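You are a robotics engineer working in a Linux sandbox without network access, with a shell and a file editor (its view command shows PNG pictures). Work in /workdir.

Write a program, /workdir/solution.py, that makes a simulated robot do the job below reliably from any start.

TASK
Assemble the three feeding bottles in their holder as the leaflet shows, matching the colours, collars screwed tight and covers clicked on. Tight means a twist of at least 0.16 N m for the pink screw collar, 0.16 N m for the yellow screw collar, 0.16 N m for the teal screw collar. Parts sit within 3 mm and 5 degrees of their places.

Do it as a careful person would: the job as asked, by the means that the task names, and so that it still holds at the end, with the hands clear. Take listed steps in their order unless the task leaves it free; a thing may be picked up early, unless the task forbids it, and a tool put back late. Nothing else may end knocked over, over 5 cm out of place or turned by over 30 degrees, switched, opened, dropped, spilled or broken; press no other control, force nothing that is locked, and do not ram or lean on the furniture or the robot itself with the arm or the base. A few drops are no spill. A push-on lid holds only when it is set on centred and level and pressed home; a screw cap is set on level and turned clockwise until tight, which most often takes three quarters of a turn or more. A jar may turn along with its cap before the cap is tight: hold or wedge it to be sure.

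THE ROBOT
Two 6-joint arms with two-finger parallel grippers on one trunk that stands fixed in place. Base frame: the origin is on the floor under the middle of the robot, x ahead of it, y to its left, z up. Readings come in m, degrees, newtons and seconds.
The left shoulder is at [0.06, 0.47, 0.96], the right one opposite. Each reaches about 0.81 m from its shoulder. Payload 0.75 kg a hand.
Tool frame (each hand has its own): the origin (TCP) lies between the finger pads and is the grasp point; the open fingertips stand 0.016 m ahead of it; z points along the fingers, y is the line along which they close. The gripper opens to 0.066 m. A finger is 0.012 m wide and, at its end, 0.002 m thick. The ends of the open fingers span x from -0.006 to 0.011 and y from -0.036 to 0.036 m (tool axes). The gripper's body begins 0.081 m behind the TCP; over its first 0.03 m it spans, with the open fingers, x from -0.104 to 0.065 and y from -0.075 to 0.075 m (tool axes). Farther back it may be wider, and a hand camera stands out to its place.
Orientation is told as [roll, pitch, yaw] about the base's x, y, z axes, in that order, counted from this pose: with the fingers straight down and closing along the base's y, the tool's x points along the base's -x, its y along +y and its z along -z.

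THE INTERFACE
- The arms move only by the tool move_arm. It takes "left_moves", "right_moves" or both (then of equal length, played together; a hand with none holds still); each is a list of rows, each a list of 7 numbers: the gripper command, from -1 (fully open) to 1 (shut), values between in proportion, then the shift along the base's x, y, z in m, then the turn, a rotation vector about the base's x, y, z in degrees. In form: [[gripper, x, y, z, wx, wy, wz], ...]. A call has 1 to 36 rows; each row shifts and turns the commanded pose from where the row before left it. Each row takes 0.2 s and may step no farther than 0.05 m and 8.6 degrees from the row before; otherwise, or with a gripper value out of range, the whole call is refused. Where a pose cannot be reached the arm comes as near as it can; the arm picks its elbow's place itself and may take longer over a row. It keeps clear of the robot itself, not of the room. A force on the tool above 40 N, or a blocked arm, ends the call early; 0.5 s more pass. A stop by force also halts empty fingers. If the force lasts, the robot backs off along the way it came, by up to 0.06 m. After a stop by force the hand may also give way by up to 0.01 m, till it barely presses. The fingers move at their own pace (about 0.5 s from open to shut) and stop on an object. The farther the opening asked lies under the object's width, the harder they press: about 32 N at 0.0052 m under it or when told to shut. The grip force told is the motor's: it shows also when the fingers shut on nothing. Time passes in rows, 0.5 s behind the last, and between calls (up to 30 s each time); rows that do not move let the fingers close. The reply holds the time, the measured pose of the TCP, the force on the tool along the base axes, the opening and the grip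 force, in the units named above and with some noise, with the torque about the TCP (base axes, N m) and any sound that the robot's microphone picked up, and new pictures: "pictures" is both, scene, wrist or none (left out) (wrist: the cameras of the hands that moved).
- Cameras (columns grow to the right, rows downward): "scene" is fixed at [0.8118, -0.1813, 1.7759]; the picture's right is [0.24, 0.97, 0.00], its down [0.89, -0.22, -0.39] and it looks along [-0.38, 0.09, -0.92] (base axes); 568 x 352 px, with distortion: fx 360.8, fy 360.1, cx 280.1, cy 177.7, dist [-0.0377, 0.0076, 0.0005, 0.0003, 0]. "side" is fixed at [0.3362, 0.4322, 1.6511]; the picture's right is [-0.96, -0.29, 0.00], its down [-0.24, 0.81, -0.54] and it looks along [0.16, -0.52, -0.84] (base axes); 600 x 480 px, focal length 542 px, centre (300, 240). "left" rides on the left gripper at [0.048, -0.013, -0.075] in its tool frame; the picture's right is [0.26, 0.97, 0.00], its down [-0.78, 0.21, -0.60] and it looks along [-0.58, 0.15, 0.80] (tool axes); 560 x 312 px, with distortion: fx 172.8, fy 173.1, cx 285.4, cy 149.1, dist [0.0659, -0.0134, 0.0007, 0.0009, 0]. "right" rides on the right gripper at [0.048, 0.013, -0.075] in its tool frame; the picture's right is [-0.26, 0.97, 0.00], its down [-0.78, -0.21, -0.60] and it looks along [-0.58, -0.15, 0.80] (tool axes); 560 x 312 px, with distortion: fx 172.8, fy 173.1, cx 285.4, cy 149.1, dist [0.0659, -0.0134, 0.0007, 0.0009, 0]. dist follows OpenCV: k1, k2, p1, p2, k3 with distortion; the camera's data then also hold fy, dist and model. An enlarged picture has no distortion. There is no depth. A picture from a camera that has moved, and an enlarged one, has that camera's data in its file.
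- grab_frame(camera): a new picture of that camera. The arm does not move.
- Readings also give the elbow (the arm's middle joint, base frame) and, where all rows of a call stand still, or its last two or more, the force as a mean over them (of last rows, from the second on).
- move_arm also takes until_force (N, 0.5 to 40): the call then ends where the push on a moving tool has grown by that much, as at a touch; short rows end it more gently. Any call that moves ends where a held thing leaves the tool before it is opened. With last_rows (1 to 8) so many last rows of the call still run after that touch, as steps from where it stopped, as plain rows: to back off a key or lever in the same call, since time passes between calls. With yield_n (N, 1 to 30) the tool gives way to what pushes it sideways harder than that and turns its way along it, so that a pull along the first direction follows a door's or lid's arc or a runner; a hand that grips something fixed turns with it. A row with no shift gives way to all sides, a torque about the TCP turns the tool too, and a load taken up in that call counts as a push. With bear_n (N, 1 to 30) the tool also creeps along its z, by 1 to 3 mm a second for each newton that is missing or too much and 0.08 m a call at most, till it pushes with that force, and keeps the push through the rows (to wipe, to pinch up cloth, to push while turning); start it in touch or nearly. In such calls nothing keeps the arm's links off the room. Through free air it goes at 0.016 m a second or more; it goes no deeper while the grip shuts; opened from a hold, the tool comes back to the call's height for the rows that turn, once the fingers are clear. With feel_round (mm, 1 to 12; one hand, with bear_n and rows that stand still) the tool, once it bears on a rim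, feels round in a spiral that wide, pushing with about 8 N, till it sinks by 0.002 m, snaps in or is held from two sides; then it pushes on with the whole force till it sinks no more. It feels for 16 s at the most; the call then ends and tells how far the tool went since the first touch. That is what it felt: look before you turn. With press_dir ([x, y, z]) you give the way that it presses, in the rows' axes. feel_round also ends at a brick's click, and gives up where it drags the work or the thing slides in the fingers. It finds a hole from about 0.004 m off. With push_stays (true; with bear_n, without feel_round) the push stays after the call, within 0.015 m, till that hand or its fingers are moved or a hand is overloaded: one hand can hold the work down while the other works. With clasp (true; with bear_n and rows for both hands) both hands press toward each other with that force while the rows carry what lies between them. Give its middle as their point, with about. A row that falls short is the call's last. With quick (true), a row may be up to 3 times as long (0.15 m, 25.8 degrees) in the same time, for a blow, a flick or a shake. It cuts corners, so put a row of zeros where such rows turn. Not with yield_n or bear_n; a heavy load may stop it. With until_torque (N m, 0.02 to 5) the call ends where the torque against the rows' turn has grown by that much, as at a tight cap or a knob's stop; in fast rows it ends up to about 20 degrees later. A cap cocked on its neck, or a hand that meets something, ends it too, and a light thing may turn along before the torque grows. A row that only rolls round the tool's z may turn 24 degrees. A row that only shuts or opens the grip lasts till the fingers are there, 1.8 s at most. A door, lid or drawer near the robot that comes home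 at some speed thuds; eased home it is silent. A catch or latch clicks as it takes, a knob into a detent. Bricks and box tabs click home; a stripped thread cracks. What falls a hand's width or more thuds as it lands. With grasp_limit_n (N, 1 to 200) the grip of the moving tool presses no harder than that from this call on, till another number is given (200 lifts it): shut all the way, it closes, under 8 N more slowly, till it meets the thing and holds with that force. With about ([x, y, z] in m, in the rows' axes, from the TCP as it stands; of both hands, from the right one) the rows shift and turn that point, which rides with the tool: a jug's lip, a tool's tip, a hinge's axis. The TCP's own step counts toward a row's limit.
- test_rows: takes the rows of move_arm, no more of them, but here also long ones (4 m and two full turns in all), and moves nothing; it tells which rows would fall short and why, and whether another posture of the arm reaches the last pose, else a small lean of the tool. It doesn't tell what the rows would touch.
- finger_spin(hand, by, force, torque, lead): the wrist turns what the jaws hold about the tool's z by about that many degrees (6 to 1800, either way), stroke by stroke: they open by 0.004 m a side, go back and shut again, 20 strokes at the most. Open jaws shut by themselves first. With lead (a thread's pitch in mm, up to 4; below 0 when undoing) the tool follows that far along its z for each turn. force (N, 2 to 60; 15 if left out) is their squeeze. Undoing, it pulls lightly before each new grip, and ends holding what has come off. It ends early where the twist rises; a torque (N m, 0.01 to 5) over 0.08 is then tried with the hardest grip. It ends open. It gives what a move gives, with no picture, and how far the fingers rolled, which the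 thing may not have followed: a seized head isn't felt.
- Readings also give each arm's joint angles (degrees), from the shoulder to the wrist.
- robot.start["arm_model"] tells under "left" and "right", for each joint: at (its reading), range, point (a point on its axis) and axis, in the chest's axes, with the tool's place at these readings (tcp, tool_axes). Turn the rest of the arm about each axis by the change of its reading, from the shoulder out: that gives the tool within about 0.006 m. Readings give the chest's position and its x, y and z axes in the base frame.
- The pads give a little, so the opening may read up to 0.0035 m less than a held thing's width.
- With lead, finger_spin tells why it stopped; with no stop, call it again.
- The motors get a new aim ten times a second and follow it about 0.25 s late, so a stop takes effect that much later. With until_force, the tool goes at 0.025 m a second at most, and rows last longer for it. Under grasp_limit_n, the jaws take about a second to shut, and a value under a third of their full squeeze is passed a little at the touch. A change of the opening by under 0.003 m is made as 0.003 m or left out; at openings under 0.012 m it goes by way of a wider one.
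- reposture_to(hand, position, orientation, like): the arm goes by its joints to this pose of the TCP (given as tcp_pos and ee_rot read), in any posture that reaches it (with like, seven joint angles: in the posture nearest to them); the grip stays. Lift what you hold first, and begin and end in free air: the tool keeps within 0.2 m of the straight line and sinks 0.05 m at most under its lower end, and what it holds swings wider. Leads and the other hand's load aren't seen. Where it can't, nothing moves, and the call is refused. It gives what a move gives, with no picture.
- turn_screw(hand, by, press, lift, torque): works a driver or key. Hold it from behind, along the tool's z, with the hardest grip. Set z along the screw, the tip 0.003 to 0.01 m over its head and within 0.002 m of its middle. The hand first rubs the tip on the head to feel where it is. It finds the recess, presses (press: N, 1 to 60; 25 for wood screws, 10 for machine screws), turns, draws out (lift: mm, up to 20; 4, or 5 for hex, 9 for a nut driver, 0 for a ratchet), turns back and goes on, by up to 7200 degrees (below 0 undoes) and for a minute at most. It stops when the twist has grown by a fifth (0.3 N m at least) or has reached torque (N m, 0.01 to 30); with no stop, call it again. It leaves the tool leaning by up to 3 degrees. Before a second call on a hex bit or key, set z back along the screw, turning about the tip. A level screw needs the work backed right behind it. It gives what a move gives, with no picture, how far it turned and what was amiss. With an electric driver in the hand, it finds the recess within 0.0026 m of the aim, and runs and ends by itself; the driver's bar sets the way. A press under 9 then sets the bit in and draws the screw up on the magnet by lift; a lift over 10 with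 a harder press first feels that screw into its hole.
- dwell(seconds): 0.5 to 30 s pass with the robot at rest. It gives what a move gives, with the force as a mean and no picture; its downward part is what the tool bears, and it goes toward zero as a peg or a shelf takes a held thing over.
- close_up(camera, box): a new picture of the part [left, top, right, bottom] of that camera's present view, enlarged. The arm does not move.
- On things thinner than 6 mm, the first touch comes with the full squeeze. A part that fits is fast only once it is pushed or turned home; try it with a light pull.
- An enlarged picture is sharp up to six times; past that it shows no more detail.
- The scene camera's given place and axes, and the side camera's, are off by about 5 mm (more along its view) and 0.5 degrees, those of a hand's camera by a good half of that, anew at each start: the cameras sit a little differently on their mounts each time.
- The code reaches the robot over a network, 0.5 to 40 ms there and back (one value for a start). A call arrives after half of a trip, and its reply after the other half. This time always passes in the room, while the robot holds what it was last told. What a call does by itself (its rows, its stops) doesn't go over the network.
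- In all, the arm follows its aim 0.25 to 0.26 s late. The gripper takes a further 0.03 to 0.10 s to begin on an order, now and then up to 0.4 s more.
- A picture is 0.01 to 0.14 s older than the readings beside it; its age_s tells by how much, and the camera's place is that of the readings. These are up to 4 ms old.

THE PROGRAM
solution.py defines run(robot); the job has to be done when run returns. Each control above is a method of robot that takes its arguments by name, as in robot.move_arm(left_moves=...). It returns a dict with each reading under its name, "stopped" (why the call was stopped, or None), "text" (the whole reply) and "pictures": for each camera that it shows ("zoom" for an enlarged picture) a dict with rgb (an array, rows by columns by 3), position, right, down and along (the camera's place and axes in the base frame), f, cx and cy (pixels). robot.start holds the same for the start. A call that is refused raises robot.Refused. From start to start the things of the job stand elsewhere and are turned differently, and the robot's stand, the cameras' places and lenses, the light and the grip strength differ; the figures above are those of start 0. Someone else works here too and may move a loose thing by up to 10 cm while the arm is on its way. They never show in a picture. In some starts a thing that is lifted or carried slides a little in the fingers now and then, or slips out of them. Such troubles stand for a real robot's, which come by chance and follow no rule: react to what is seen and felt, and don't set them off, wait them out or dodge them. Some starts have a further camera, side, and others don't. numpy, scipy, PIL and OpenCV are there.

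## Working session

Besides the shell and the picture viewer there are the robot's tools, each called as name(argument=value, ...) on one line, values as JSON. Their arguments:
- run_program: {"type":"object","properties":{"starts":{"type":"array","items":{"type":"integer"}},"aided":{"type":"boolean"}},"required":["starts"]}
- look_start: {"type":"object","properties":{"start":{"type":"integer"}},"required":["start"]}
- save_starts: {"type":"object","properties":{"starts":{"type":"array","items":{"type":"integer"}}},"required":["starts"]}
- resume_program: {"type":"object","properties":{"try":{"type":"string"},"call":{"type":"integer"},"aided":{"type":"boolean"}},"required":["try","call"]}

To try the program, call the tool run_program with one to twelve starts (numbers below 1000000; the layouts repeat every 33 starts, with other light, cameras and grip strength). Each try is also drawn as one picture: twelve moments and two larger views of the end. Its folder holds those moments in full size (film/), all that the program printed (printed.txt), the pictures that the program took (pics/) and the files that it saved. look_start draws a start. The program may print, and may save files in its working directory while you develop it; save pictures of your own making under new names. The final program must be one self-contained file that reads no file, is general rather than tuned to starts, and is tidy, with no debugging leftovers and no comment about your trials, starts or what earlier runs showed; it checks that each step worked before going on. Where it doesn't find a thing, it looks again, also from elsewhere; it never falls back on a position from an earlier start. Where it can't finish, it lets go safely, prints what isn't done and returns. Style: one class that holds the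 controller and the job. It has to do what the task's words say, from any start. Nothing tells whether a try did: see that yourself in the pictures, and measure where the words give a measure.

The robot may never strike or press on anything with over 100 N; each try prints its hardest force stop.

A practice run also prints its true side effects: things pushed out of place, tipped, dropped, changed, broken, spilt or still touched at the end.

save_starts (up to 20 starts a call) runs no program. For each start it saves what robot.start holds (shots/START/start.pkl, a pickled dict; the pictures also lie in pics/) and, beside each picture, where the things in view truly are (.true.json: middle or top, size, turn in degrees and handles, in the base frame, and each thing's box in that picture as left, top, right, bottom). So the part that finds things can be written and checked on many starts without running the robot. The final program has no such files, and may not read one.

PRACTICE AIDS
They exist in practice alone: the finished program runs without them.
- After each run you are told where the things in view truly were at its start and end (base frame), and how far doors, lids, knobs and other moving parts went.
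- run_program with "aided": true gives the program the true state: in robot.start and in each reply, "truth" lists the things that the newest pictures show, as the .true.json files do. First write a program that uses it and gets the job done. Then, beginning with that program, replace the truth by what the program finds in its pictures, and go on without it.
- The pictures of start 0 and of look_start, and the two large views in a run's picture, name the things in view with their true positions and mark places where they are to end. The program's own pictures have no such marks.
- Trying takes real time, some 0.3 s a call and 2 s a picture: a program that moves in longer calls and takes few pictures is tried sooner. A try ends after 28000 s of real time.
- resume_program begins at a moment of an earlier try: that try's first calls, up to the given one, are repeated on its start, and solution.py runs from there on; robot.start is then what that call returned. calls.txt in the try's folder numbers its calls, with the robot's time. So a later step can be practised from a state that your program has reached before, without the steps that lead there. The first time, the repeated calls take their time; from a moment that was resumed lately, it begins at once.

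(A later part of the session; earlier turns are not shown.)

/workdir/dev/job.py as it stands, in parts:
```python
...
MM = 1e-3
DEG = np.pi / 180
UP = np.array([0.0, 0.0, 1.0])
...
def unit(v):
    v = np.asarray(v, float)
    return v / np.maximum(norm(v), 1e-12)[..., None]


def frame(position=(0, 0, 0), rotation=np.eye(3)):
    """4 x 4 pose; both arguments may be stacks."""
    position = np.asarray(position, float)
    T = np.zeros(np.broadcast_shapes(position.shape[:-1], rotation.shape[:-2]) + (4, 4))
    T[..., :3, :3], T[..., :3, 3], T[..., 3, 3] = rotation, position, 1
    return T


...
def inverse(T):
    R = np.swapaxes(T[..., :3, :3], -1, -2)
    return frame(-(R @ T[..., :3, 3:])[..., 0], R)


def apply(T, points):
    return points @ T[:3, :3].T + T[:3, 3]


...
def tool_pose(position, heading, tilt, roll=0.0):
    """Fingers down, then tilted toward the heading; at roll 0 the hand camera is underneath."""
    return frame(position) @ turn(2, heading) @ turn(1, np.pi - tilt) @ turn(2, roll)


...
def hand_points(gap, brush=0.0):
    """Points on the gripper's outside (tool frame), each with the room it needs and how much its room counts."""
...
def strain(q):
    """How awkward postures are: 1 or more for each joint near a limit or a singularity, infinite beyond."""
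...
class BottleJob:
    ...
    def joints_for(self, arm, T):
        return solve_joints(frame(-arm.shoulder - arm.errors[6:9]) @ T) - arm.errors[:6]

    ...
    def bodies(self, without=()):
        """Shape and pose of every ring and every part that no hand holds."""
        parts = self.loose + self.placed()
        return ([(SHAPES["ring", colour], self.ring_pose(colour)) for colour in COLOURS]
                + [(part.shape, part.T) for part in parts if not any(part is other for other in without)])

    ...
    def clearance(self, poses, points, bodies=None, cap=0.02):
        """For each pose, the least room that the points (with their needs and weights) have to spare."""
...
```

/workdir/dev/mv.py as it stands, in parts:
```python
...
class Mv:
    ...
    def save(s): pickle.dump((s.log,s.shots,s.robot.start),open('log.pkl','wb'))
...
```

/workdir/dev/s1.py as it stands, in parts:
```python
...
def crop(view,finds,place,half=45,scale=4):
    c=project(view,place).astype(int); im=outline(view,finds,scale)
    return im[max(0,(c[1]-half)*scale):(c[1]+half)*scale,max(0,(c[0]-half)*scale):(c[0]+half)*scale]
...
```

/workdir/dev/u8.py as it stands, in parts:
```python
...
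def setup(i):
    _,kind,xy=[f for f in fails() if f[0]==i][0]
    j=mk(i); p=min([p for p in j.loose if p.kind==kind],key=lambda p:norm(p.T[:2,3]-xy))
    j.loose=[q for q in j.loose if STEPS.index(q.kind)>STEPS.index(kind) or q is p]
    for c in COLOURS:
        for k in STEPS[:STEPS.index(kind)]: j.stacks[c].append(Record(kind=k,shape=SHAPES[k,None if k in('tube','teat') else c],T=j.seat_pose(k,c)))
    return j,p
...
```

```bash
cd /workdir/dev; cat u6.py u10.py | head -60; ls ../shots/4/pics; cat src/40_vision.py | sed -n 1,300p
```

```text
from u5 import *
import re
def fails():
    out=[]
    for f in ('v/u5a.txt','v/u5b.txt'):
        for l in open(f):
            if l[0]!=' ': i=int(l.split()[0])
            for m in re.finditer(r'FAIL\[([^\]]*)\]',l): out.append((i,l.split(':')[0].strip(),np.array(m.group(1).split(),float)/100))
    return sorted(out,key=lambda x:x[0])
if __name__=='__main__':
  for i,kind,xy in fails():
    j=mk(i); p=min([p for p in j.loose if p.kind==kind],key=lambda p:norm(p.T[:2,3]-xy))
    j.loose=[q for q in j.loose if STEPS.index(q.kind)>=STEPS.index(kind)]
    a=apply(inverse(j.board)@p.T,p.shape.anchor); ax=p.T[:3,2]; holds=grasps(kind)[0]
    o=f'{i} {kind} anchor(board) {a*1e3} world {apply(p.T,p.shape.anchor)[:2]*1e3} head {np.degrees(np.arctan2(ax[1],ax[0])):.0f} tilt {np.degrees(np.arccos(ax[2])):.0f}'
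    for arm in j.arms:
        o+=f' | {arm.name[0]} '+' '.join('%.1f'%j.pick_costs(arm,p,p.T,np.ones(len(holds),bool),c)[0].min() for c in (False,True))
    near=[(q.kind,int(1e3*shape_distance(q.shape,apply(inverse(q.T)@p.T,p.shape.skin)).min())) for q in j.loose if q is not p]
    print(o,[n for n in near if n[1]<40], 'leaf x %.0f'%(apply(inverse(j.leaflet),apply(p.T,p.shape.anchor))[0]*1e3))
from u8 import *
def describe(j,p,pl):
    G=inverse(p.T)@pl.pose; tip=apply(G,UP*.016); pts=hand_points(opening(pl.width,pl.margin)); pts[:,3]=0; pts[:,4]=1
    return f"{pl.arm.name[0]}{pl.cost:.1f} w{pl.width*1e3:.0f} m{pl.margin*1e3:.0f} tip(r{np.hypot(*tip[:2])*1e3:.0f},h{tip[2]*1e3:.0f}) room{j.clearance(pl.pose[None],pts)[0]*1e3:.1f} q{np.degrees(j.joints_for(pl.arm,pl.pose))[[1,2,4]].round().astype(int)}"
if __name__=='__main__':
  for i in map(int,sys.argv[1:]):
    j,p=setup(i); o=f'{i} {p.kind}:'; t0=time.time()
    for dx in (-5,0,5):
        for a in j.arms: a.errors[6]=dx*MM
        pl=j.plan_pick(p,p.colour or 'pink'); o+=' | '+(describe(j,p,pl) if pl else 'FAIL')
    print(o,'%.0fs'%(time.time()-t0),flush=True)
000_left.json
000_left.png
000_left.true.json
000_right.json
000_right.png
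000_right.true.json
000_scene.json
000_scene.png
000_scene.true.json
000_side.json
000_side.png
000_side.true.json


# ---------------------------------------------------------------- pictures

def picture_pose(picture):
    left, _, right = np.linalg.svd(np.c_[picture["right"], picture["down"], picture["along"]])
    return frame(picture["position"], left @ right)


def lens_of(picture):
    return Record(f=np.array([picture["f"], picture.get("fy", picture["f"])]), dist=picture.get("dist"),
                  centre=np.array([picture["cx"], picture["cy"]]) - 0.5, size=np.array(picture["rgb"].shape[1::-1]))


def make_view(picture, gain, T):
    """A picture, colour balanced, with its lens and the camera's pose."""
    rgb = cv2.GaussianBlur(picture["rgb"].astype(np.float32), (0, 0), 0.7) * np.float32(gain)
    code = tint_code(rgb)
    seen = (1 - PAINT_ODDS[code, PAINT["dark"]]) * (picture["rgb"].max(-1) > 0)
    return Record(**vars(lens_of(picture)), T=T, rgb=rgb, code=code, seen=seen.astype(np.float32), doubt=0.0)


def stitch(pictures):
    """Enlarged pictures of one fixed camera joined into one; what none of them shows is black."""
    f = pictures[0]["f"]
    corners = np.array([(corner - [p["cx"], p["cy"]]) * f / p["f"]
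                        for p in pictures for corner in (np.zeros(2), lens_of(p).size)])
    centre = -corners.min(0)
    width, height = np.ceil(np.ptp(corners, axis=0)).astype(int)
    canvas = np.zeros((height, width, 3), np.uint8)
    for p in pictures:
        scale = f / p["f"]
        shift = centre - 0.5 - scale * lens_of(p).centre
        cv2.warpAffine(p["rgb"], np.c_[np.eye(2) * scale, shift], (width, height), canvas,
                       borderMode=cv2.BORDER_TRANSPARENT)
    return dict(pictures[0], rgb=canvas, cx=centre[0], cy=centre[1])


def depth(view, points):
    return (points - view.T[:3, 3]) @ view.T[:3, 2]


def project(view, points):
    local = (points - view.T[:3, 3]) @ view.T[:3, :3]
    xy = local[..., :2] / np.maximum(local[..., 2:], 1e-3)
    if view.dist is not None:
        k1, k2, p1, p2 = view.dist[:4]
        x, y = np.moveaxis(np.clip(xy, -2, 2), -1, 0)
        r2 = np.minimum(x * x + y * y, 4)
        xy = xy * (1 + r2 * (k1 + r2 * k2))[..., None] + np.stack(
            [2 * p1 * x * y + p2 * (r2 + 2 * x * x), p1 * (r2 + 2 * y * y) + 2 * p2 * x * y], -1)
    return xy * view.f + view.centre


def in_view(view, pixels, border=2):
    return ((pixels >= border) & (pixels < view.size - 1 - border)).all(-1)


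def point_at_height(view, pixels, height):
    """Where the sight lines through pixels of an undistorted view come down to a height."""
    rays = np.concatenate([(pixels - view.centre) / view.f, np.ones_like(pixels[..., :1])], -1) @ view.T[:3, :3].T
    return view.T[:3, 3] + rays * (height - view.T[2, 3]) / np.minimum(rays[..., 2:], -1e-3)


def sample(image, pixels):
    pixels = np.float32(np.clip(pixels, -1e4, 1e4))
    return cv2.remap(image, pixels[..., 0], pixels[..., 1], cv2.INTER_LINEAR, borderMode=cv2.BORDER_REPLICATE)


def paint_map(view, paint):
    return PAINT_ODDS[view.code, paint].astype(np.float32) * view.seen


def box_corners(middle, half):
    return middle + half * (np.indices((2, 2, 2)).reshape(3, -1).T * 2 - 1)


def hide(view, points, margin=2):
    """Mark what lies within the outline of the points as telling nothing."""
    if (depth(view, points) > 0.01).all():
        outline = cv2.convexHull(np.int32(np.clip(project(view, points), -1e4, 1e4)))
        cv2.fillConvexPoly(view.seen, outline, 0)
        cv2.polylines(view.seen, [outline], True, 0, 2 * margin)


# ---------------------------------------------------------------- fitting shapes to edges
# An edge table has a row for each point on an edge: place, tangent, way out, inner paint, outer paint.

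def blocked(shape, section, points, eye):
    """Whether that section of the shape hides each point from the eye, all in the shape's frame."""
    rays = unit(eye - points)
    nearest = ((shape.middle - points) * rays).sum(1)
    chord = shape.radius ** 2 + shape.height ** 2 / 4 - norm(points + rays * nearest[:, None] - shape.middle) ** 2
    half = np.sqrt(np.maximum(chord, 0))
    enter, leave = np.maximum(nearest - half, 0.5 * MM), np.minimum(nearest + half, norm(eye - points))
    result = leave > enter
    reach = enter[result, None] + (leave - enter)[result, None] * np.linspace(0, 1, 48) ** 1.3
    result[result] = section[section_cells(shape, points[result, None] + rays[result, None] * reach[..., None])].any(1)
    return result


def shape_edges(shape, eye, spacing):
    """Edge table of the outline, creases and colour borders that the eye sees of a turned shape."""
    rows = []
    distance, bearing = np.hypot(eye[0], eye[1]), np.arctan2(eye[1], eye[0])
    paints = np.where(shape.paint == PAINT["glass"], PAINT["any"], shape.paint)

    def add(radius, height, angle, tangent, out, inner, outer):
        cos, sin, one = np.cos(angle), np.sin(angle), np.ones_like(angle)
        way = [-sin, cos, 0 * one] if tangent is None else [tangent[0] * cos, tangent[0] * sin, tangent[1] * one]
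        rows.append(np.stack([radius * cos, radius * sin, height * one, *way, out[0] * cos, out[0] * sin,
                              out[1] * one, inner * one, outer * one], 1))

    for k, (corner, end, along, normal, paint) in enumerate(
            zip(shape.start, shape.end, shape.along, shape.normal, paints)):
        radius, height = corner
        if radius > 0:
            along0, normal0, paint0 = shape.along[k - 1], shape.normal[k - 1], paints[k - 1]
            angle = bearing + np.linspace(0, 2 * np.pi, int(2 * np.pi * radius / spacing) + 6, endpoint=False)
            sight = np.c_[distance * np.cos(angle - bearing) - radius, np.full(len(angle), eye[2] - height)]
            facing0, facing = (sight @ np.c_[normal0, normal] / np.hypot(distance, eye[2] - height)).T
            convex = along0 @ normal > 0
            rim, both = convex & (facing0 * facing < 0), (facing0 > 0.12) & (facing > 0.12)
            add(radius, height, angle[rim], None, unit(normal0 + normal),
                np.where(facing0[rim] > 0, paint0, paint), PAINT["other"])
            if paint0 != paint:
                add(radius, height, angle[both], None, unit(along0 + along) * (1 if paint0 > paint else -1),
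                    max(paint0, paint), PAINT["other"])
            elif convex and along0 @ along < 0.75:
                add(radius, height, angle[both], None, unit(normal0 + normal), paint, PAINT["any"])
        count = int(norm(end - corner) / spacing + 0.5)
        if normal[0] > 0.05 and count:
            cosine = (normal[0] * radius + normal[1] * (height - eye[2])) / (normal[0] * max(distance, 1e-6))
            if abs(cosine) < 1:
                place = corner + (end - corner) * np.tile((np.arange(count) + 0.5) / count, 2)[:, None]
                add(*place.T, bearing + np.repeat([1, -1], count) * np.arccos(cosine), along, normal, paint,
                    PAINT["other"])
    edges = np.vstack(rows)
    edges = edges[~blocked(shape, shape.section, edges[:, :3] + edges[:, 6:9] * 0.5 * MM, eye)]
    if shape.main_paint == PAINT["glass"] and eye[2] > 0.3 * distance:
        add(*GLASS_FLOOR, bearing + np.arange(2, 2 * np.pi - 2, spacing / GLASS_FLOOR[0]), None, (1, 0), PAINT["any"],
            PAINT["other"])
        edges = np.vstack([edges, rows[-1][~blocked(shape, shape.opaque, rows[-1][:, :3], eye)]])
    return edges


def unblocked(edges, T, eye, others):
    """The rows of an edge table (frame T) that no other body, given as (shape, pose), hides."""
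    for shape, pose in others:
        to_shape = inverse(pose) @ T
        points = apply(to_shape, edges[:, :3] + edges[:, 6:9] * 0.5 * MM)
        edges = edges[~blocked(shape, shape.opaque, points, apply(to_shape, eye))]
    return edges


def stack_edges(members, others=(), spacing=2 * MM):
    """Edge model of shapes on one axis, given as (shape, height), that other bodies may hide."""
    def edges(T, eye):
        tables = []
        for shape, height in members:
            table = shape_edges(shape, eye - UP * height, spacing)
            table[:, 2] += height
            mates = [(mate, T @ frame(UP * level)) for mate, level in members if mate is not shape]
            tables.append(unblocked(table, T, eye, mates))
        return unblocked(np.vstack(tables), T, eye, others)
    return edges


def squeezed(model, direction, share):
    """An edge model pressed to a share of its width along a direction."""
    def edges(T, eye):
        local = direction @ T[:3, :3]
        scale = np.eye(3) + (share - 1) * np.outer(local, local)
        table = model(T, np.linalg.solve(scale, eye))
        return np.c_[table[:, :3] @ scale, table[:, 3:6] @ scale, table[:, 6:]]
    return edges


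def rectangle_edges(middle, half, inner, outer):
    tables = []
    for axis, sign in ((0, 1), (0, -1), (1, 1), (1, -1)):
        out, tangent = sign * np.eye(3)[axis], np.eye(3)[1 - axis]
        places = middle + out * half[axis] + tangent * np.arange(0.003 - half[1 - axis], half[1 - axis], 0.006)[:, None]
        tables.append(np.c_[places, np.tile(np.r_[tangent, out, PAINT[inner], PAINT[outer]], (len(places), 1))])
    return np.vstack(tables)


def board_edges(T, eye):
    """Edge model of the mat, the holder's plate and its coloured rings."""
    tables = [rectangle_edges(-0.8 * MM * UP, (0.1568, 0.347), "mat", "wood"),
              rectangle_edges(HOLDER[0] + UP * HOLDER[1], HOLDER[1], "white", "mat")]
    for colour, place in RING_PLACES.items():
        ring = shape_edges(SHAPES["ring", colour], eye - place[:3, 3], 4 * MM)
        ring[:, :3] += place[:3, 3]
        tables.append(ring[ring[:, 9] == PAINT[colour]])
    return np.vstack(tables)


def match_edges(view, edges, T, reach):
    """Search across each model edge, up to reach pixels, for the picture's edge.

    Returns the points, their pixel shifts per metre, the offsets found, their weights, and which are in sight.
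    """
    points = apply(T, edges[:, :3])
    pixels = project(view, points)
    keep = in_view(view, pixels) & (depth(view, points) > 0.01)
    edges, points, pixels = edges[keep], points[keep], pixels[keep]
    if not len(edges):
        return None
    slope = np.stack([project(view, points + step) - pixels for step in np.eye(3) * 1e-4], -1) / 1e-4
    tangent = unit(np.einsum("nij,nj->ni", slope, edges[:, 3:6] @ T[:3, :3].T))
    across = np.c_[tangent[:, 1], -tangent[:, 0]]
    outward = np.einsum("ni,nij,nj->n", across, slope, edges[:, 6:9] @ T[:3, :3].T)
    across[outward < 0] *= -1
    step = max(0.7, reach / 14)
    offsets = np.arange(-int(reach / step) - 5, int(reach / step) + 6) * step
    line = pixels[:, None] + across[:, None] * offsets[:, None]
    colours = (sample(view.rgb, line + tangent[:, None]) + sample(view.rgb, line - tangent[:, None])) / 2
    seen, code, offsets = sample(view.seen, line), tint_code(colours), offsets[4:-4]
    inner, outer = edges[:, 9:10].astype(int), edges[:, 10:11].astype(int)
    inside = PAINT_ODDS[code, inner].astype(np.float32)
    outside = np.where(outer == PAINT["other"], 1 - 0.6 * inside * (inner > 0), 0.3 + 0.7 * PAINT_ODDS[code, outer])
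    fits = np.maximum(inside[:, :-8], inside[:, 2:-6]) * np.maximum(outside[:, 8:], outside[:, 6:-2])
    fits += view.doubt * (1 - fits)
    clear = np.minimum(seen[:, :-8], np.where(outer == PAINT["any"], 1, seen[:, 8:]))
    contrast = norm(colours[:, 2:] - colours[:, :-2])
    before, here, after = contrast[:, 2:-4], contrast[:, 3:-3], contrast[:, 4:-2]
    score = here / (here + 14) * fits * clear * ((here >= before) & (here > after) & (here > 2.5))
    best = np.arange(len(edges)), np.argmax(score * np.exp(-0.7 * (offsets / reach) ** 2), 1)
    bend = np.minimum(before[best] - 2 * here[best] + after[best], -1e-6)
    found = offsets[best[1]] + step * np.clip(0.5 * (before[best] - after[best]) / bend, -0.5, 0.5)
    return (points, np.einsum("ni,nij->nj", across, slope), found, np.where(score[best] > 0.08, score[best], 0),
            clear[:, len(offsets) // 2] > 0.5)


def align(views, model, T, pivot, spread, reaches, grain=0.0):
    """Move a model from pose T until its edges fit the views.

    spread: how far T may be off (3 shifts of the pivot, 3 turns); reaches: the search widths in pixels;
    grain: the size, in metres, of the errors that the model itself has.
    """
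    start, prior = T @ frame(pivot), np.diag(np.asarray(spread, float) ** -2)
    fit = Record(T=T, support=0.0, count=0, information=prior)
    for reach in reaches:
        matches = [match_edges(view, model(fit.T, apply(inverse(fit.T), view.T[:3, 3])), fit.T, reach)
                   for view in views]
        if not any(matches):
            break
        points, slope, offset, weight, clear = map(np.concatenate, zip(*filter(None, matches)))
        pose = fit.T @ frame(pivot)
        jacobian, moved, step = np.c_[slope, np.cross(points - pose[:3, 3], slope)], difference(pose, start), np.zeros(6)
        sharp = np.maximum(0.6, grain * norm(slope))
        for share in (0.6, 0.35, 0.2, 0.15):
            scale = np.maximum(share * reach, sharp)
            trust = weight / (1 + ((offset - jacobian @ step) / scale) ** 2) ** 2 / (8 * scale ** 2)
            information = jacobian.T @ (jacobian * trust[:, None]) + prior
            step = np.linalg.solve(information, jacobian.T @ (trust * offset) - prior @ moved)
        good = (weight > 0) & clear & (np.abs(offset - jacobian @ step) < 2 * sharp)
        fit = Record(T=displaced(pose, step) @ frame(-pivot), support=good.sum() / max(clear.sum(), 20),
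                     count=int(good.sum()), information=information)
    return fit


# ---------------------------------------------------------------- finding shapes by their colours

def stencil(shape, elevation):
    """How a shape looks from that many degrees above its equator: flat points, their paints and weights.

    Points with negative weights form a halo round it, where its paint should not be.
    """
    if elevation not in shape.stencils:
        sight = np.array([np.cos(elevation * DEG), 0, np.sin(elevation * DEG)])
        axes = np.array([[0, 1, 0], [-sight[2], 0, sight[0]]])
        facets = []
        for start, end, normal, paint in zip(shape.start, shape.end, shape.normal, shape.paint):
            lower, upper, normals = (circle(*ring, 24) for ring in (start, end, normal))
            for k in np.flatnonzero((normals + np.roll(normals, 1, 0)) @ sight > 0):
                facet = np.array([lower[k - 1], lower[k], upper[k], upper[k - 1]]) - shape.middle
                facets.append(((paint != shape.main_paint, facet.mean(0) @ sight), facet @ axes.T, paint))
        image = np.zeros((141, 141), np.uint8)
        for _, facet, paint in sorted(facets, key=lambda entry: entry[0]):
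            cv2.fillConvexPoly(image, np.int32((facet / MM + 70) * 16), int(paint), shift=4)
        gap = cv2.distanceTransform(np.uint8(image == 0), cv2.DIST_L2, 3)
        pitch = 4 if shape.main_paint == PAINT["glass"] else 3
        rows, columns = np.nonzero(((gap == 0) | ((gap > 2) & (gap < 7)))[1::pitch, 1::pitch])
        rows, columns = rows * pitch + 1, columns * pitch + 1
        paints = image[rows, columns]
        weights = np.where(paints == 0, -0.6, np.where(paints == shape.main_paint, 1, 2.5)) * pitch ** 2
        shape.stencils[elevation] = (np.c_[columns - 70, rows - 70] * MM, np.where(paints, paints, shape.main_paint),
                                     weights)
    return shape.stencils[elevation]


def likeness(views, shape, T, shifts=np.zeros((1, 3))):
    """For each shift of pose T: the area (mm^2) of colour that the shape explains, and that as a share."""
    middle, axis = apply(T, shape.middle), T[:3, 2]
    total, sight_share, area = 0, 0, 0
    for view in views:
        sight = unit(view.T[:3, 3] - middle)
        flat, paints, weights = stencil(shape, 6 * int(round(np.arcsin(np.clip(sight @ axis, -1, 1)) / (6 * DEG))))
```

```bash
cd /workdir/dev; cat src/40_vision.py | sed -n 300,570p
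```

```text
        flat, paints, weights = stencil(shape, 6 * int(round(np.arcsin(np.clip(sight @ axis, -1, 1)) / (6 * DEG))))
        sideways = unit(np.cross(axis, sight) + 1e-9)
        pixels = project(view, middle + flat @ np.array([sideways, np.cross(sight, sideways)]) + shifts[:, None])
        columns, rows = np.moveaxis(np.clip(pixels + 0.5, 0, view.size - 1).astype(int), -1, 0)
        seen, body = view.seen[rows, columns] * in_view(view, pixels, 0), np.maximum(weights, 0)
        total = total + (seen * (PAINT_ODDS[view.code[rows, columns], paints] - 0.3 * (weights > 0))) @ weights
        sight_share, area = sight_share + seen @ body / body.sum(), area + seen @ body
    return total / np.maximum(sight_share, 1), total / (0.7 * np.maximum(area, 300)) * np.minimum(2 * sight_share, 1)


def band_match(views, shape, poses):
    """How well the coloured band of a bottle at each pose covers its colour in any view, at best 1.

    A band that is not seen counts little, unless the bottle is seen end on, where it cannot show.
    """
    turned = np.swapaxes(poses[:, :3, :3], 1, 2)
    points, outward = BAND[:, :3] @ turned + poses[:, None, :3, 3], unit(BAND[:, :3] * [1, 1, 0]) @ turned
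    best = np.full(len(poses), np.nan)
    for view in views:
        pixels = project(view, points)
        facing = (outward * unit(view.T[:3, 3] - points)).sum(-1) > 0.2
        unseen = np.where(facing.mean(1) < 0.23, 0.7, 0.4)
        seen = facing * in_view(view, pixels) * sample(view.seen, pixels)
        hits = (seen * PAINT_ODDS[tint_code(sample(view.rgb, pixels)), shape.paint.max()]) @ BAND[:, 3]
        count = seen @ (BAND[:, 3] > 0)
        best = np.fmax(best, np.where(count > 2, (hits + 3 * unseen) / (count + 3), np.nan))
    return np.where(np.isnan(best), unseen, best)


def grid_shifts(radius, pitch):
    line = np.arange(-round(radius / pitch), round(radius / pitch) + 1) * pitch
    shifts = np.stack(np.meshgrid(line, line, [0.0]), -1).reshape(-1, 3)
    return shifts[norm(shifts) < radius + pitch / 2]


def search(views, kind, shape, place, radius, board):
    """For each way that the part can rest, its best pose near a place, as (area explained, pose), best first."""
    def best(anchor, headings, tilts, supports, shifts):
        options = []
        for heading in headings if tilts[0] % 180 else [0]:
            T = resting_pose(shape, anchor, heading, tilts, board, supports)
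            scores = likeness(views, shape, T, shifts)[0]
            options.append((scores.max(), heading, frame(shifts[scores.argmax()]) @ T))
        return max(options, key=lambda option: option[0])

    def uneven(anchor, supports, span):
        return np.ptp(ground_height(apply(inverse(board), anchor + grid_shifts(span, span / 3)), supports)) > 0

    results = []
    for tilt, low, high in RESTS[kind]:
        leaning = 0 < tilt < 60
        supports = (BOARD, JIG, RACK) if leaning and kind == "tube" else (BOARD, JIG)
        props = supports[1:] if kind == "tube" else supports
        if leaning and not uneven(place, props, radius + 0.025):
            continue
        count = 24 if shape.height > 0.06 else 8 if leaning else 12
        pitch = 2 * np.pi / count
        _, heading, T = best(place, np.arange(count) * pitch, [tilt], None, grid_shifts(radius, max(radius / 4, 5 * MM)))
        anchor = apply(T, shape.anchor)
        if leaning and not uneven(anchor, props, 0.025):
            continue
        score, _, T = best(anchor, heading + np.arange(-2, 3) * pitch / 3, np.arange(low, high + 1, 3),
                           supports if tilt % 180 else None, grid_shifts(8 * MM, 2 * MM))
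        results.append((score, T))
    return sorted(results, key=lambda result: -result[0])


def blobs(view, paint, height, count):
    """Places at that height where a paint gathers, strongest first."""
    per_metre = view.f[0] / abs(view.T[2, 3] - height)
    size = int(per_metre * (0.04 if paint == PAINT["glass"] else 0.024)) | 1
    density = cv2.blur(paint_map(view, paint), (size, size))
    places = []
    for _ in range(count):
        _, peak, _, pixel = cv2.minMaxLoc(density)
        if peak < 0.15:
            break
        places.append(point_at_height(view, np.array(pixel, float), height))
        cv2.circle(density, pixel, int(1.2 * size), 0, -1)
    return places


def overlap(a, b):
    """Whether two parts would take up the same room."""
    points = apply(inverse(b.T) @ a.T, np.vstack([a.shape.skin, a.shape.anchor]))
    return norm(a.T[:3, 3] - b.T[:3, 3]) < 0.2 and shape_distance(b.shape, points).min() < -7 * MM


def search_widths(views, place, widest):
    """Narrowing search widths in pixels, from so many mm down, for something at a place."""
    per_metre = max(view.f[0] / norm(view.T[:3, 3] - place) for view in views)
    return np.maximum(per_metre * MM * np.array([w for w in (9, 6, 4, 2.5, 1.5, 1) if w <= widest]), 2)


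def sharpen(views, shape, T, spread, others=(), widest=6, squeeze=(UP, 1)):
    """A part's pose fitted to its edges, with measures of how well edges and colours agree."""
    fit = align(views, squeezed(stack_edges([(shape, 0)], others), *squeeze), T, shape.anchor, spread,
                search_widths(views, T[:3, 3], widest), 0.25 * MM)
    (area,), (share,) = likeness(views, shape, fit.T)
    support = fit.support
    if shape.main_paint == PAINT["glass"]:
        support *= np.interp(band_match(views, shape, fit.T[None])[0], (0, 0.5, 0.8), (0, 0.88, 1))
    return Record(shape=shape, T=fit.T, support=support, share=share, score=area * support, quality=share * support)


def centred(T, pads):
    """The pose that a part takes when the finger pads close across its axis and square it between them."""
    axis, closing = T[:3, 2], pads[:3, 1]
    if abs(axis @ closing) > 0.6:
        return T
    nearest = T[:3, 3] + axis * ((pads[:3, 3] - T[:3, 3]) @ axis)
    squared = rotation(np.cross(axis, unit(axis - closing * (axis @ closing))))
    return frame(nearest + closing * ((pads[:3, 3] - nearest) @ closing), squared) @ frame(-nearest) @ T


def slid_poses(view, shape, T, pads):
    """Poses that a part may have slid or swung to between the finger pads, the likeliest by its colours first."""
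    options = []
    for swing in np.arange(-90, 91, 7.5) * DEG:
        swung = pads @ turn(1, swing) @ inverse(pads) @ T
        axis = swung[:3, 2]
        along = (pads[:3, 3] - swung[:3, 3]) @ axis - np.arange(0, shape.height, 3 * MM)
        shifts = (along[:, None, None] * axis + np.arange(-12, 13, 3)[:, None] * MM * np.cross(axis, pads[:3, 1]))
        shifts = shifts.reshape(-1, 3)
        glass = shape.main_paint == PAINT["glass"]
        scores = band_match([view], shape, frame(shifts) @ swung) if glass else likeness([view], shape, swung, shifts)[0]
        options.append((scores.max(), frame(shifts[scores.argmax()]) @ swung))
    return [pose for _, pose in sorted(options, key=lambda option: -option[0])]


def fit_held(view, kind, shape, T, gap, others):
    """The best fit of a part that a hand holds, expected at pose T. A teat is squashed by the fingers."""
    def better(best, starts, squashes):
        for start, squash in product(starts, squashes):
            find = sharpen([view], shape, start, [0.004] * 3 + [0.15] * 3, others, 4, (pads[:3, 1], squash))
            change = difference(respun(find.T, T) @ frame(shape.anchor), T @ frame(shape.anchor))
            find.merit = find.support - min(5 * norm(change[:3]) + 0.2 * norm(change[3:]), 0.1)
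            if find.merit > best.merit:
                best, best.squash = find, squash
        return best

    pads = view.tool @ frame(UP * 0.008)
    pressed = np.minimum((gap / MM + 0.5) / np.array([30.2, 36.6]), 1)
    starts, T = [T], centred(T, pads)
    best = better(Record(merit=-1), starts + [T], pressed if kind == "teat" else [1])
    for enough, axis, swings, slides in ((0.92, 1, (-5, 5), (0,)), (0.8, 1, (-12, 0, 12), (-5, 5)),
                                         (0.8, 1, (-30, -20, 20, 30), (0,)), (0.6, 2, (-25, -12, 12, 25), (0,)),
                                         (0.6, 0, (-20, 20), (0,))):
        if best.support < enough:
            best = better(best, [frame(UP * slide * MM) @ pads @ turn(axis, swing * DEG) @ inverse(pads) @ T
                                 for swing in swings for slide in slides], [best.squash])
    if best.support < 0.78:
        best = better(best, slid_poses(view, shape, T, pads)[:8], [best.squash])
    if kind == "teat":
        best = better(best, [best.T], best.squash + np.array([-0.025, 0.025, -0.05, 0.05]))
    return best


def rest_spread(T):
    return [0.006, 0.006, 0.004] + [0.06 if abs(T[2, 2]) > 0.999 else 0.2] * 3


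def fit_part(views, kind, shape, place, radius, board, others=(), tries=2):
    """The part's best fitting poses near a place, found by colour and sharpened on its edges, best first."""
    options = search(views, kind, shape, place, radius, board)
    finds = [sharpen(views, shape, T, rest_spread(T), others) for score, T in options[:tries]
             if score > max(0.6 * options[0][0], 0) and likeness(views, shape, T)[1][0] > 0.15]
    return sorted(finds, key=lambda find: -find.score)


def find_parts(views, wanted, board):
    """All that may be one of the wanted (kind, colour) pairs in the views."""
    finds = []
    for kind, colour in sorted(set(wanted), key=str):
        shape, places = SHAPES[kind, colour], []
        for view, height in product(views, {"bottle": (0.035,), "tube": (0.018, 0.076)}.get(kind, (0.018,))):
            for place in blobs(view, shape.main_paint, board[2, 3] + height, 3 if kind in ("collar", "cover") else 7):
                if all(norm((place - other)[:2]) > 0.015 for other in places):
                    places.append(place)
        for place in places:
            for find in fit_part(views, kind, shape, place, 0.03 if kind == "bottle" else 0.018, board)[:1]:
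                find.kind, find.colour = kind, colour
                finds.append(find)
    return finds


def choose(finds, wanted):
    """The best finds for the wanted (kind, colour) pairs that can all be true together."""
    chosen, wanted = [], list(wanted)
    for find in sorted(finds, key=lambda find: -find.quality * find.score ** 0.5 if find.score > 0 else 0):
        if find.quality > 0.1 and (find.kind, find.colour) in wanted and not any(overlap(find, c) for c in chosen):
            wanted.remove((find.kind, find.colour))
            chosen.append(find)
    return chosen


# ---------------------------------------------------------------- the board and the leaflet

def rough_board(view, height):
    """Pose of the blue mat in a view that need not be colour balanced."""
    pitch = 0.005
    ground = np.stack(np.meshgrid(np.arange(0.1, 0.95, pitch), np.arange(-0.7, 0.7, pitch), [height], indexing="ij"),
                      -1)[:, :, 0]
    pixels = project(view, ground)
    blue = np.float32(np.clip(10 * blueness(sample(view.rgb, pixels)), -1, 1) * in_view(view, pixels))
    cells = np.moveaxis(np.mgrid[-50:51, -80:81], 0, -1) * pitch
    options = []
    for yaw in np.arange(-15, 16, 2.5) * DEG:
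        outside = (np.abs(cells @ turn(2, yaw)[:2, :2]) - BOARD[1][:2]).max(-1)
        kernel = np.select([outside < -0.03, outside < 0, outside < 0.025], [0.2, 1, -1]).astype(np.float32)
        _, score, _, (column, row) = cv2.minMaxLoc(cv2.filter2D(blue, -1, kernel, borderType=cv2.BORDER_CONSTANT))
        options.append((score, frame(ground[row, column]) @ turn(2, yaw)))
    return max(options, key=lambda option: option[0])[1]


def blueness(rgb):
    return (rgb[..., 2] - rgb[..., 0]) / (rgb.sum(-1) + 90)


def mat_colour(view, board):
    """The colour that the mat has in a view, or None if too little of it shows."""
    points = apply(board, np.moveaxis(np.mgrid[-0.14:0.14:0.01, -0.33:0.33:0.01, 0:1], 0, -1)[:, :, 0])
    pixels = project(view, points)
    colours = sample(view.rgb, pixels)[in_view(view, pixels) & (depth(view, points) > 0) & (sample(view.seen, pixels) > 0.5)]
    if len(colours) < 100:
        return None
    return np.median(colours[blueness(colours) >= 0.5 * np.percentile(blueness(colours), 90)], 0)


def leaflet_points(rise, side):
    """Points on the sheet, from the middle of its lower edge."""
    rise, side = np.broadcast_arrays(rise, side)
    return np.stack([rise * np.cos(LEAFLET_SLOPE), side, rise * np.sin(LEAFLET_SLOPE)], -1).reshape(-1, 3)


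def find_leaflet(views, board):
    """Pose of the lower edge of the leaflet that stands behind the board, or None."""
    height, half = LEAFLET_SIZE[0], LEAFLET_SIZE[1] / 2
    rise, side = np.linspace(0.008, 0.7 * height, 12)[:, None], np.linspace(0.008 - half, half - 0.008, 24)
    rim = np.vstack([leaflet_points(0.008, side), leaflet_points(rise, side[[0, -1]])])
    beside = np.vstack([leaflet_points(0, side) - [0.012, 0, 0], leaflet_points(rise, side[[0, -1]] * 1.1)])
    shifts = np.moveaxis(np.mgrid[0.16:0.34:0.005, -0.4:0.4:0.008, 0:1], 0, -1).reshape(-1, 3) - UP * BOARD_THICKNESS
    maps = [paint_map(view, PAINT["glass"]) + paint_map(view, PAINT["cream"]) / 2 - paint_map(view, PAINT["wood"])
            for view in views]
    options = []
    for yaw in np.arange(-24, 25, 2) * DEG:
        scores = 0
        for view, whiteness in zip(views, maps):
            for points, sign in ((rim, 1), (beside, -1)):
                pixels = project(view, apply(board, apply(turn(2, yaw), points) + shifts[:, None]))
                scores = scores + sign * (sample(whiteness, pixels) * in_view(view, pixels)).mean(1)
        options.append((scores.max(), board @ frame(shifts[scores.argmax()]) @ turn(2, yaw)))
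    score, pose = max(options, key=lambda option: option[0])
    return pose if score > 0.5 else None


def hide_surroundings(view, board, leaflet):
    """Leave out the holder, the leaflet and, beyond the table, all that has no strong colour."""
    pixels = np.moveaxis(np.mgrid[:view.size[0]:4.0, :view.size[1]:4.0], 0, -1).swapaxes(0, 1)
    ground = apply(inverse(board), point_at_height(view, pixels, board[2, 3] - BOARD_THICKNESS))
    table = cv2.resize(np.uint8((np.abs(ground - TABLE[0]) < TABLE[1])[..., :2].all(-1)), tuple(view.size.tolist()))
    view.seen *= np.maximum(table, sum(paint_map(view, PAINT[paint]) for paint in COLOURS + ("blue",)).clip(0, 1))
    hide(view, apply(board, box_corners(*HOLDER)))
    for colour, place in RING_PLACES.items():
        hide(view, apply(board @ place, SHAPES["ring", colour].skin))
    if leaflet is not None:
        sheet = leaflet_points(np.array([[0], [LEAFLET_SIZE[0] + 0.02]]), np.array([-0.5, 0.5]) * LEAFLET_SIZE[1])
        hide(view, apply(leaflet, np.vstack([sheet, sheet * [1.7, 1, 0]])), 4)
```

```bash
cd /workdir/dev; python -c "
from PIL import Image
a=Image.open('../shots/4/pics/000_side.png'); b=Image.open('../shots/4/pics/000_scene.png')
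W=Image.new('RGB',(1136+700,960)); W.paste(b.resize((1136,704),Image.LANCZOS),(0,0)); W.paste(a.crop((0,0,350,480)).resize((700,960),Image.LANCZOS),(1136,0)); W.save('v/l4.png')"
cat > z1.py <<'E'
from u10 import *
j=mk(4); print(j.board[:3,3], np.degrees(np.arctan2(j.board[1,0],j.board[0,0])), (inverse(j.board)@j.leaflet)[:3,3]*1e3)
for p in j.loose:
    L=inverse(j.board)@p.T
    print(p.kind,p.colour,(L[:3,3]*1e3).round(),(apply(L,UP*p.shape.height)*1e3).round())
E
python z1.py
```

```text
[ 0.5 -0.1  0.8] 0.0 [200.  80. -12.]
bottle pink [ 48. 373.  13.] [ 60. 479.  13.]
tube None [-134.  116.    4.] [-52. 142.  20.]
teat None [ 172. -285.   -5.] [ 188. -283.   35.]
bottle yellow [-133.   12.    0.] [-133.   12.  106.]
tube None [133. 274.   4.] [141. 188.  20.]
teat None [-102.  -54.   -0.] [-102.  -54.   43.]
bottle teal [-101.  313.    0.] [-101.  313.  106.]
tube None [-25. 215.   4.] [  1. 133.  20.]
teat None [-134. -376.    7.] [-130. -416.   -9.]
collar pink [-117. -237.   -0.] [-117. -237.   23.]
cover pink [-132. -139.    1.] [-132. -139.   48.]
collar yellow [  25. -168.   -0.] [  25. -168.   23.]
cover yellow [  96. -283.    1.] [  96. -283.   48.]
collar teal [  25. -245.   -0.] [  25. -245.   23.]
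cover teal [ -21. -323.    1.] [ -21. -323.   48.]
```

View /workdir/dev/v/l4.png

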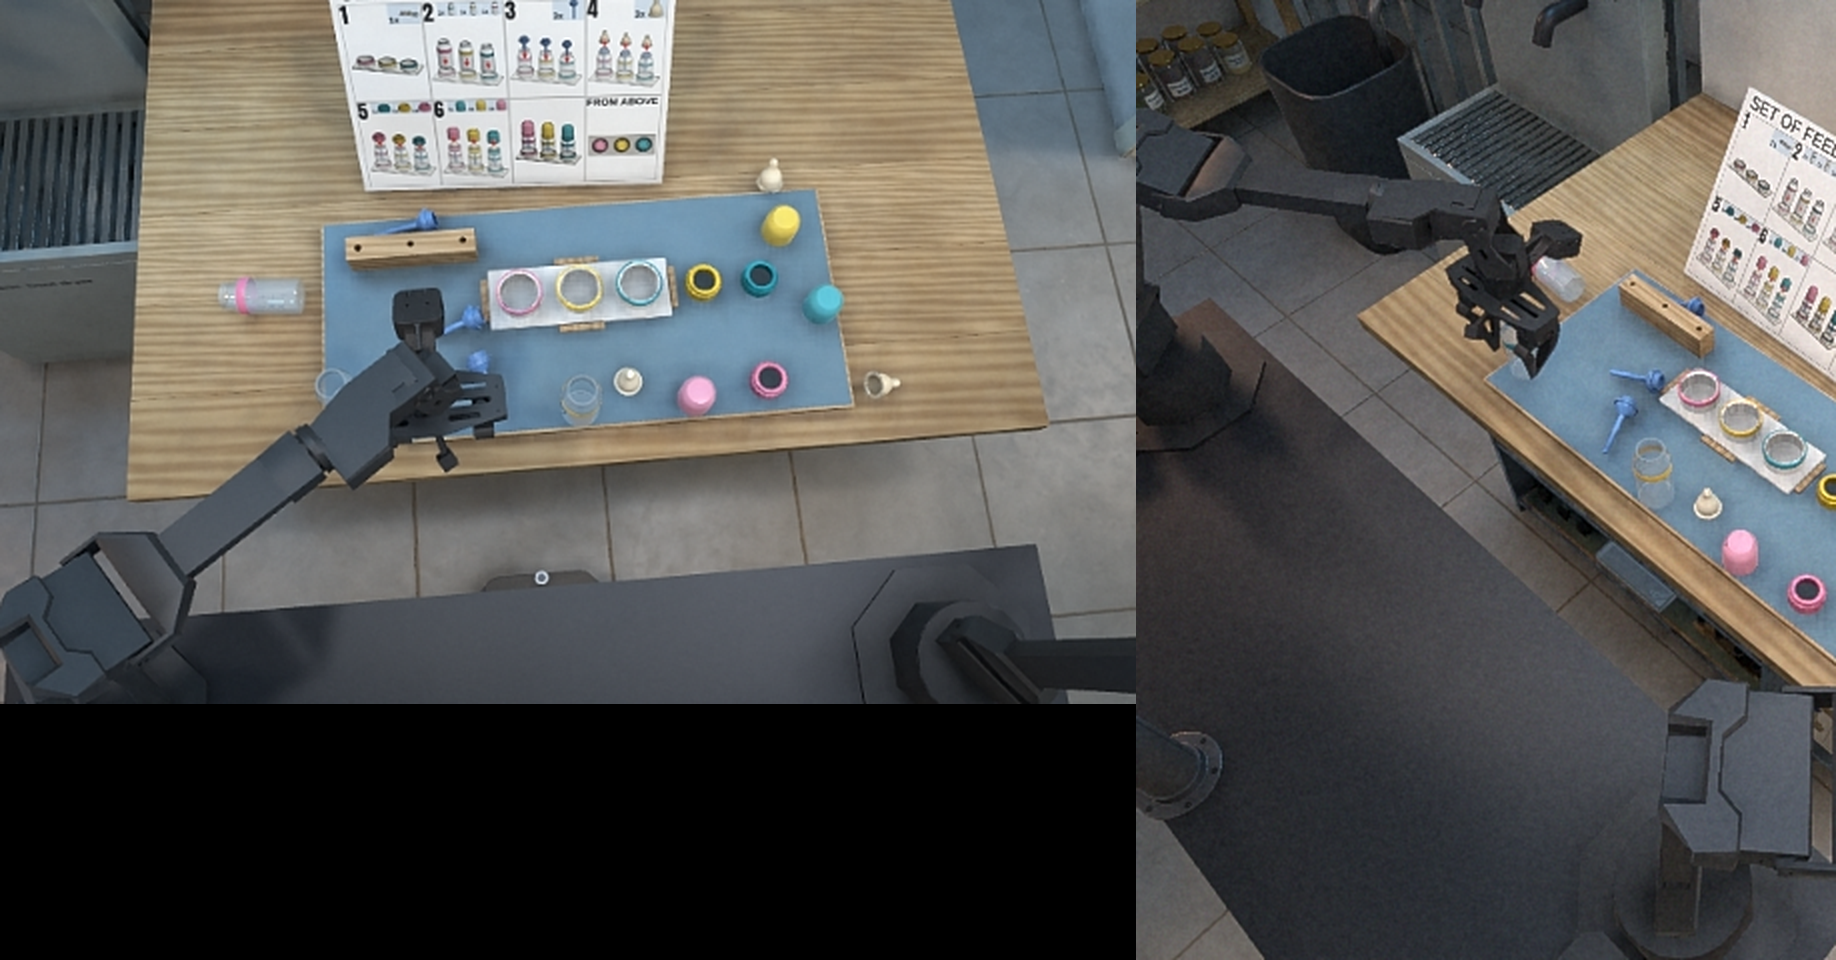

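```bash
cd /workdir/dev; cat > z2.py <<'E'
from u10 import *
j,p=setup(4); arm=j.arms[0]; way=-unit(p.T[:3,2]*[1,1,0])
pts=hand_points(.002); pts[:,4]=1; pts[:,3]=0
B=j.bodies([p])
# fingertip push
for name,loc,hs in (('boss',.087,(22,26,30)),('flange',.079,(33,35))):
  for h in hs:
    o='%s h%d'%(name,h)
    for d in (-10,0,35,70,105):
        c=apply(p.T,UP*loc)+way*(d-3)*MM; c[2]=j.board[2,3]+h*MM
        hd,ti,ro=np.meshgrid(np.arange(-90,91,5)*DEG,np.arange(0,80,2.5)*DEG,np.arange(-180,180,15)*DEG)
        P=(tool_pose(c,hd,ti,ro)@frame(-UP*.016)).reshape(-1,4,4)
        s=strain(j.joints_for(arm,P)); ok=np.flatnonzero(s<10)
        room=np.concatenate([j.clearance(ch,pts,B,.012) for ch in np.array_split(P[ok],len(ok)//150+1)]) if len(ok) else np.array([])
        g=room>.002
        o+=' | %d: '%d+('%.1f'%s[ok][g].min() if g.any() else 'no')
    print(o,flush=True)
E
python z2.py
```

```text
boss h22 | -10: no | 0: no | 35: no | 70: no | 105: no
boss h26 | -10: no | 0: no | 35: no | 70: no | 105: no
boss h30 | -10: no | 0: 3.5 | 35: 2.0 | 70: 1.4 | 105: 2.3
flange h33 | -10: 1.5 | 0: 1.3 | 35: 0.5 | 70: 0.3 | 105: 0.1
flange h35 | -10: 1.3 | 0: 1.1 | 35: 0.4 | 70: 0.2 | 105: 0.1
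```

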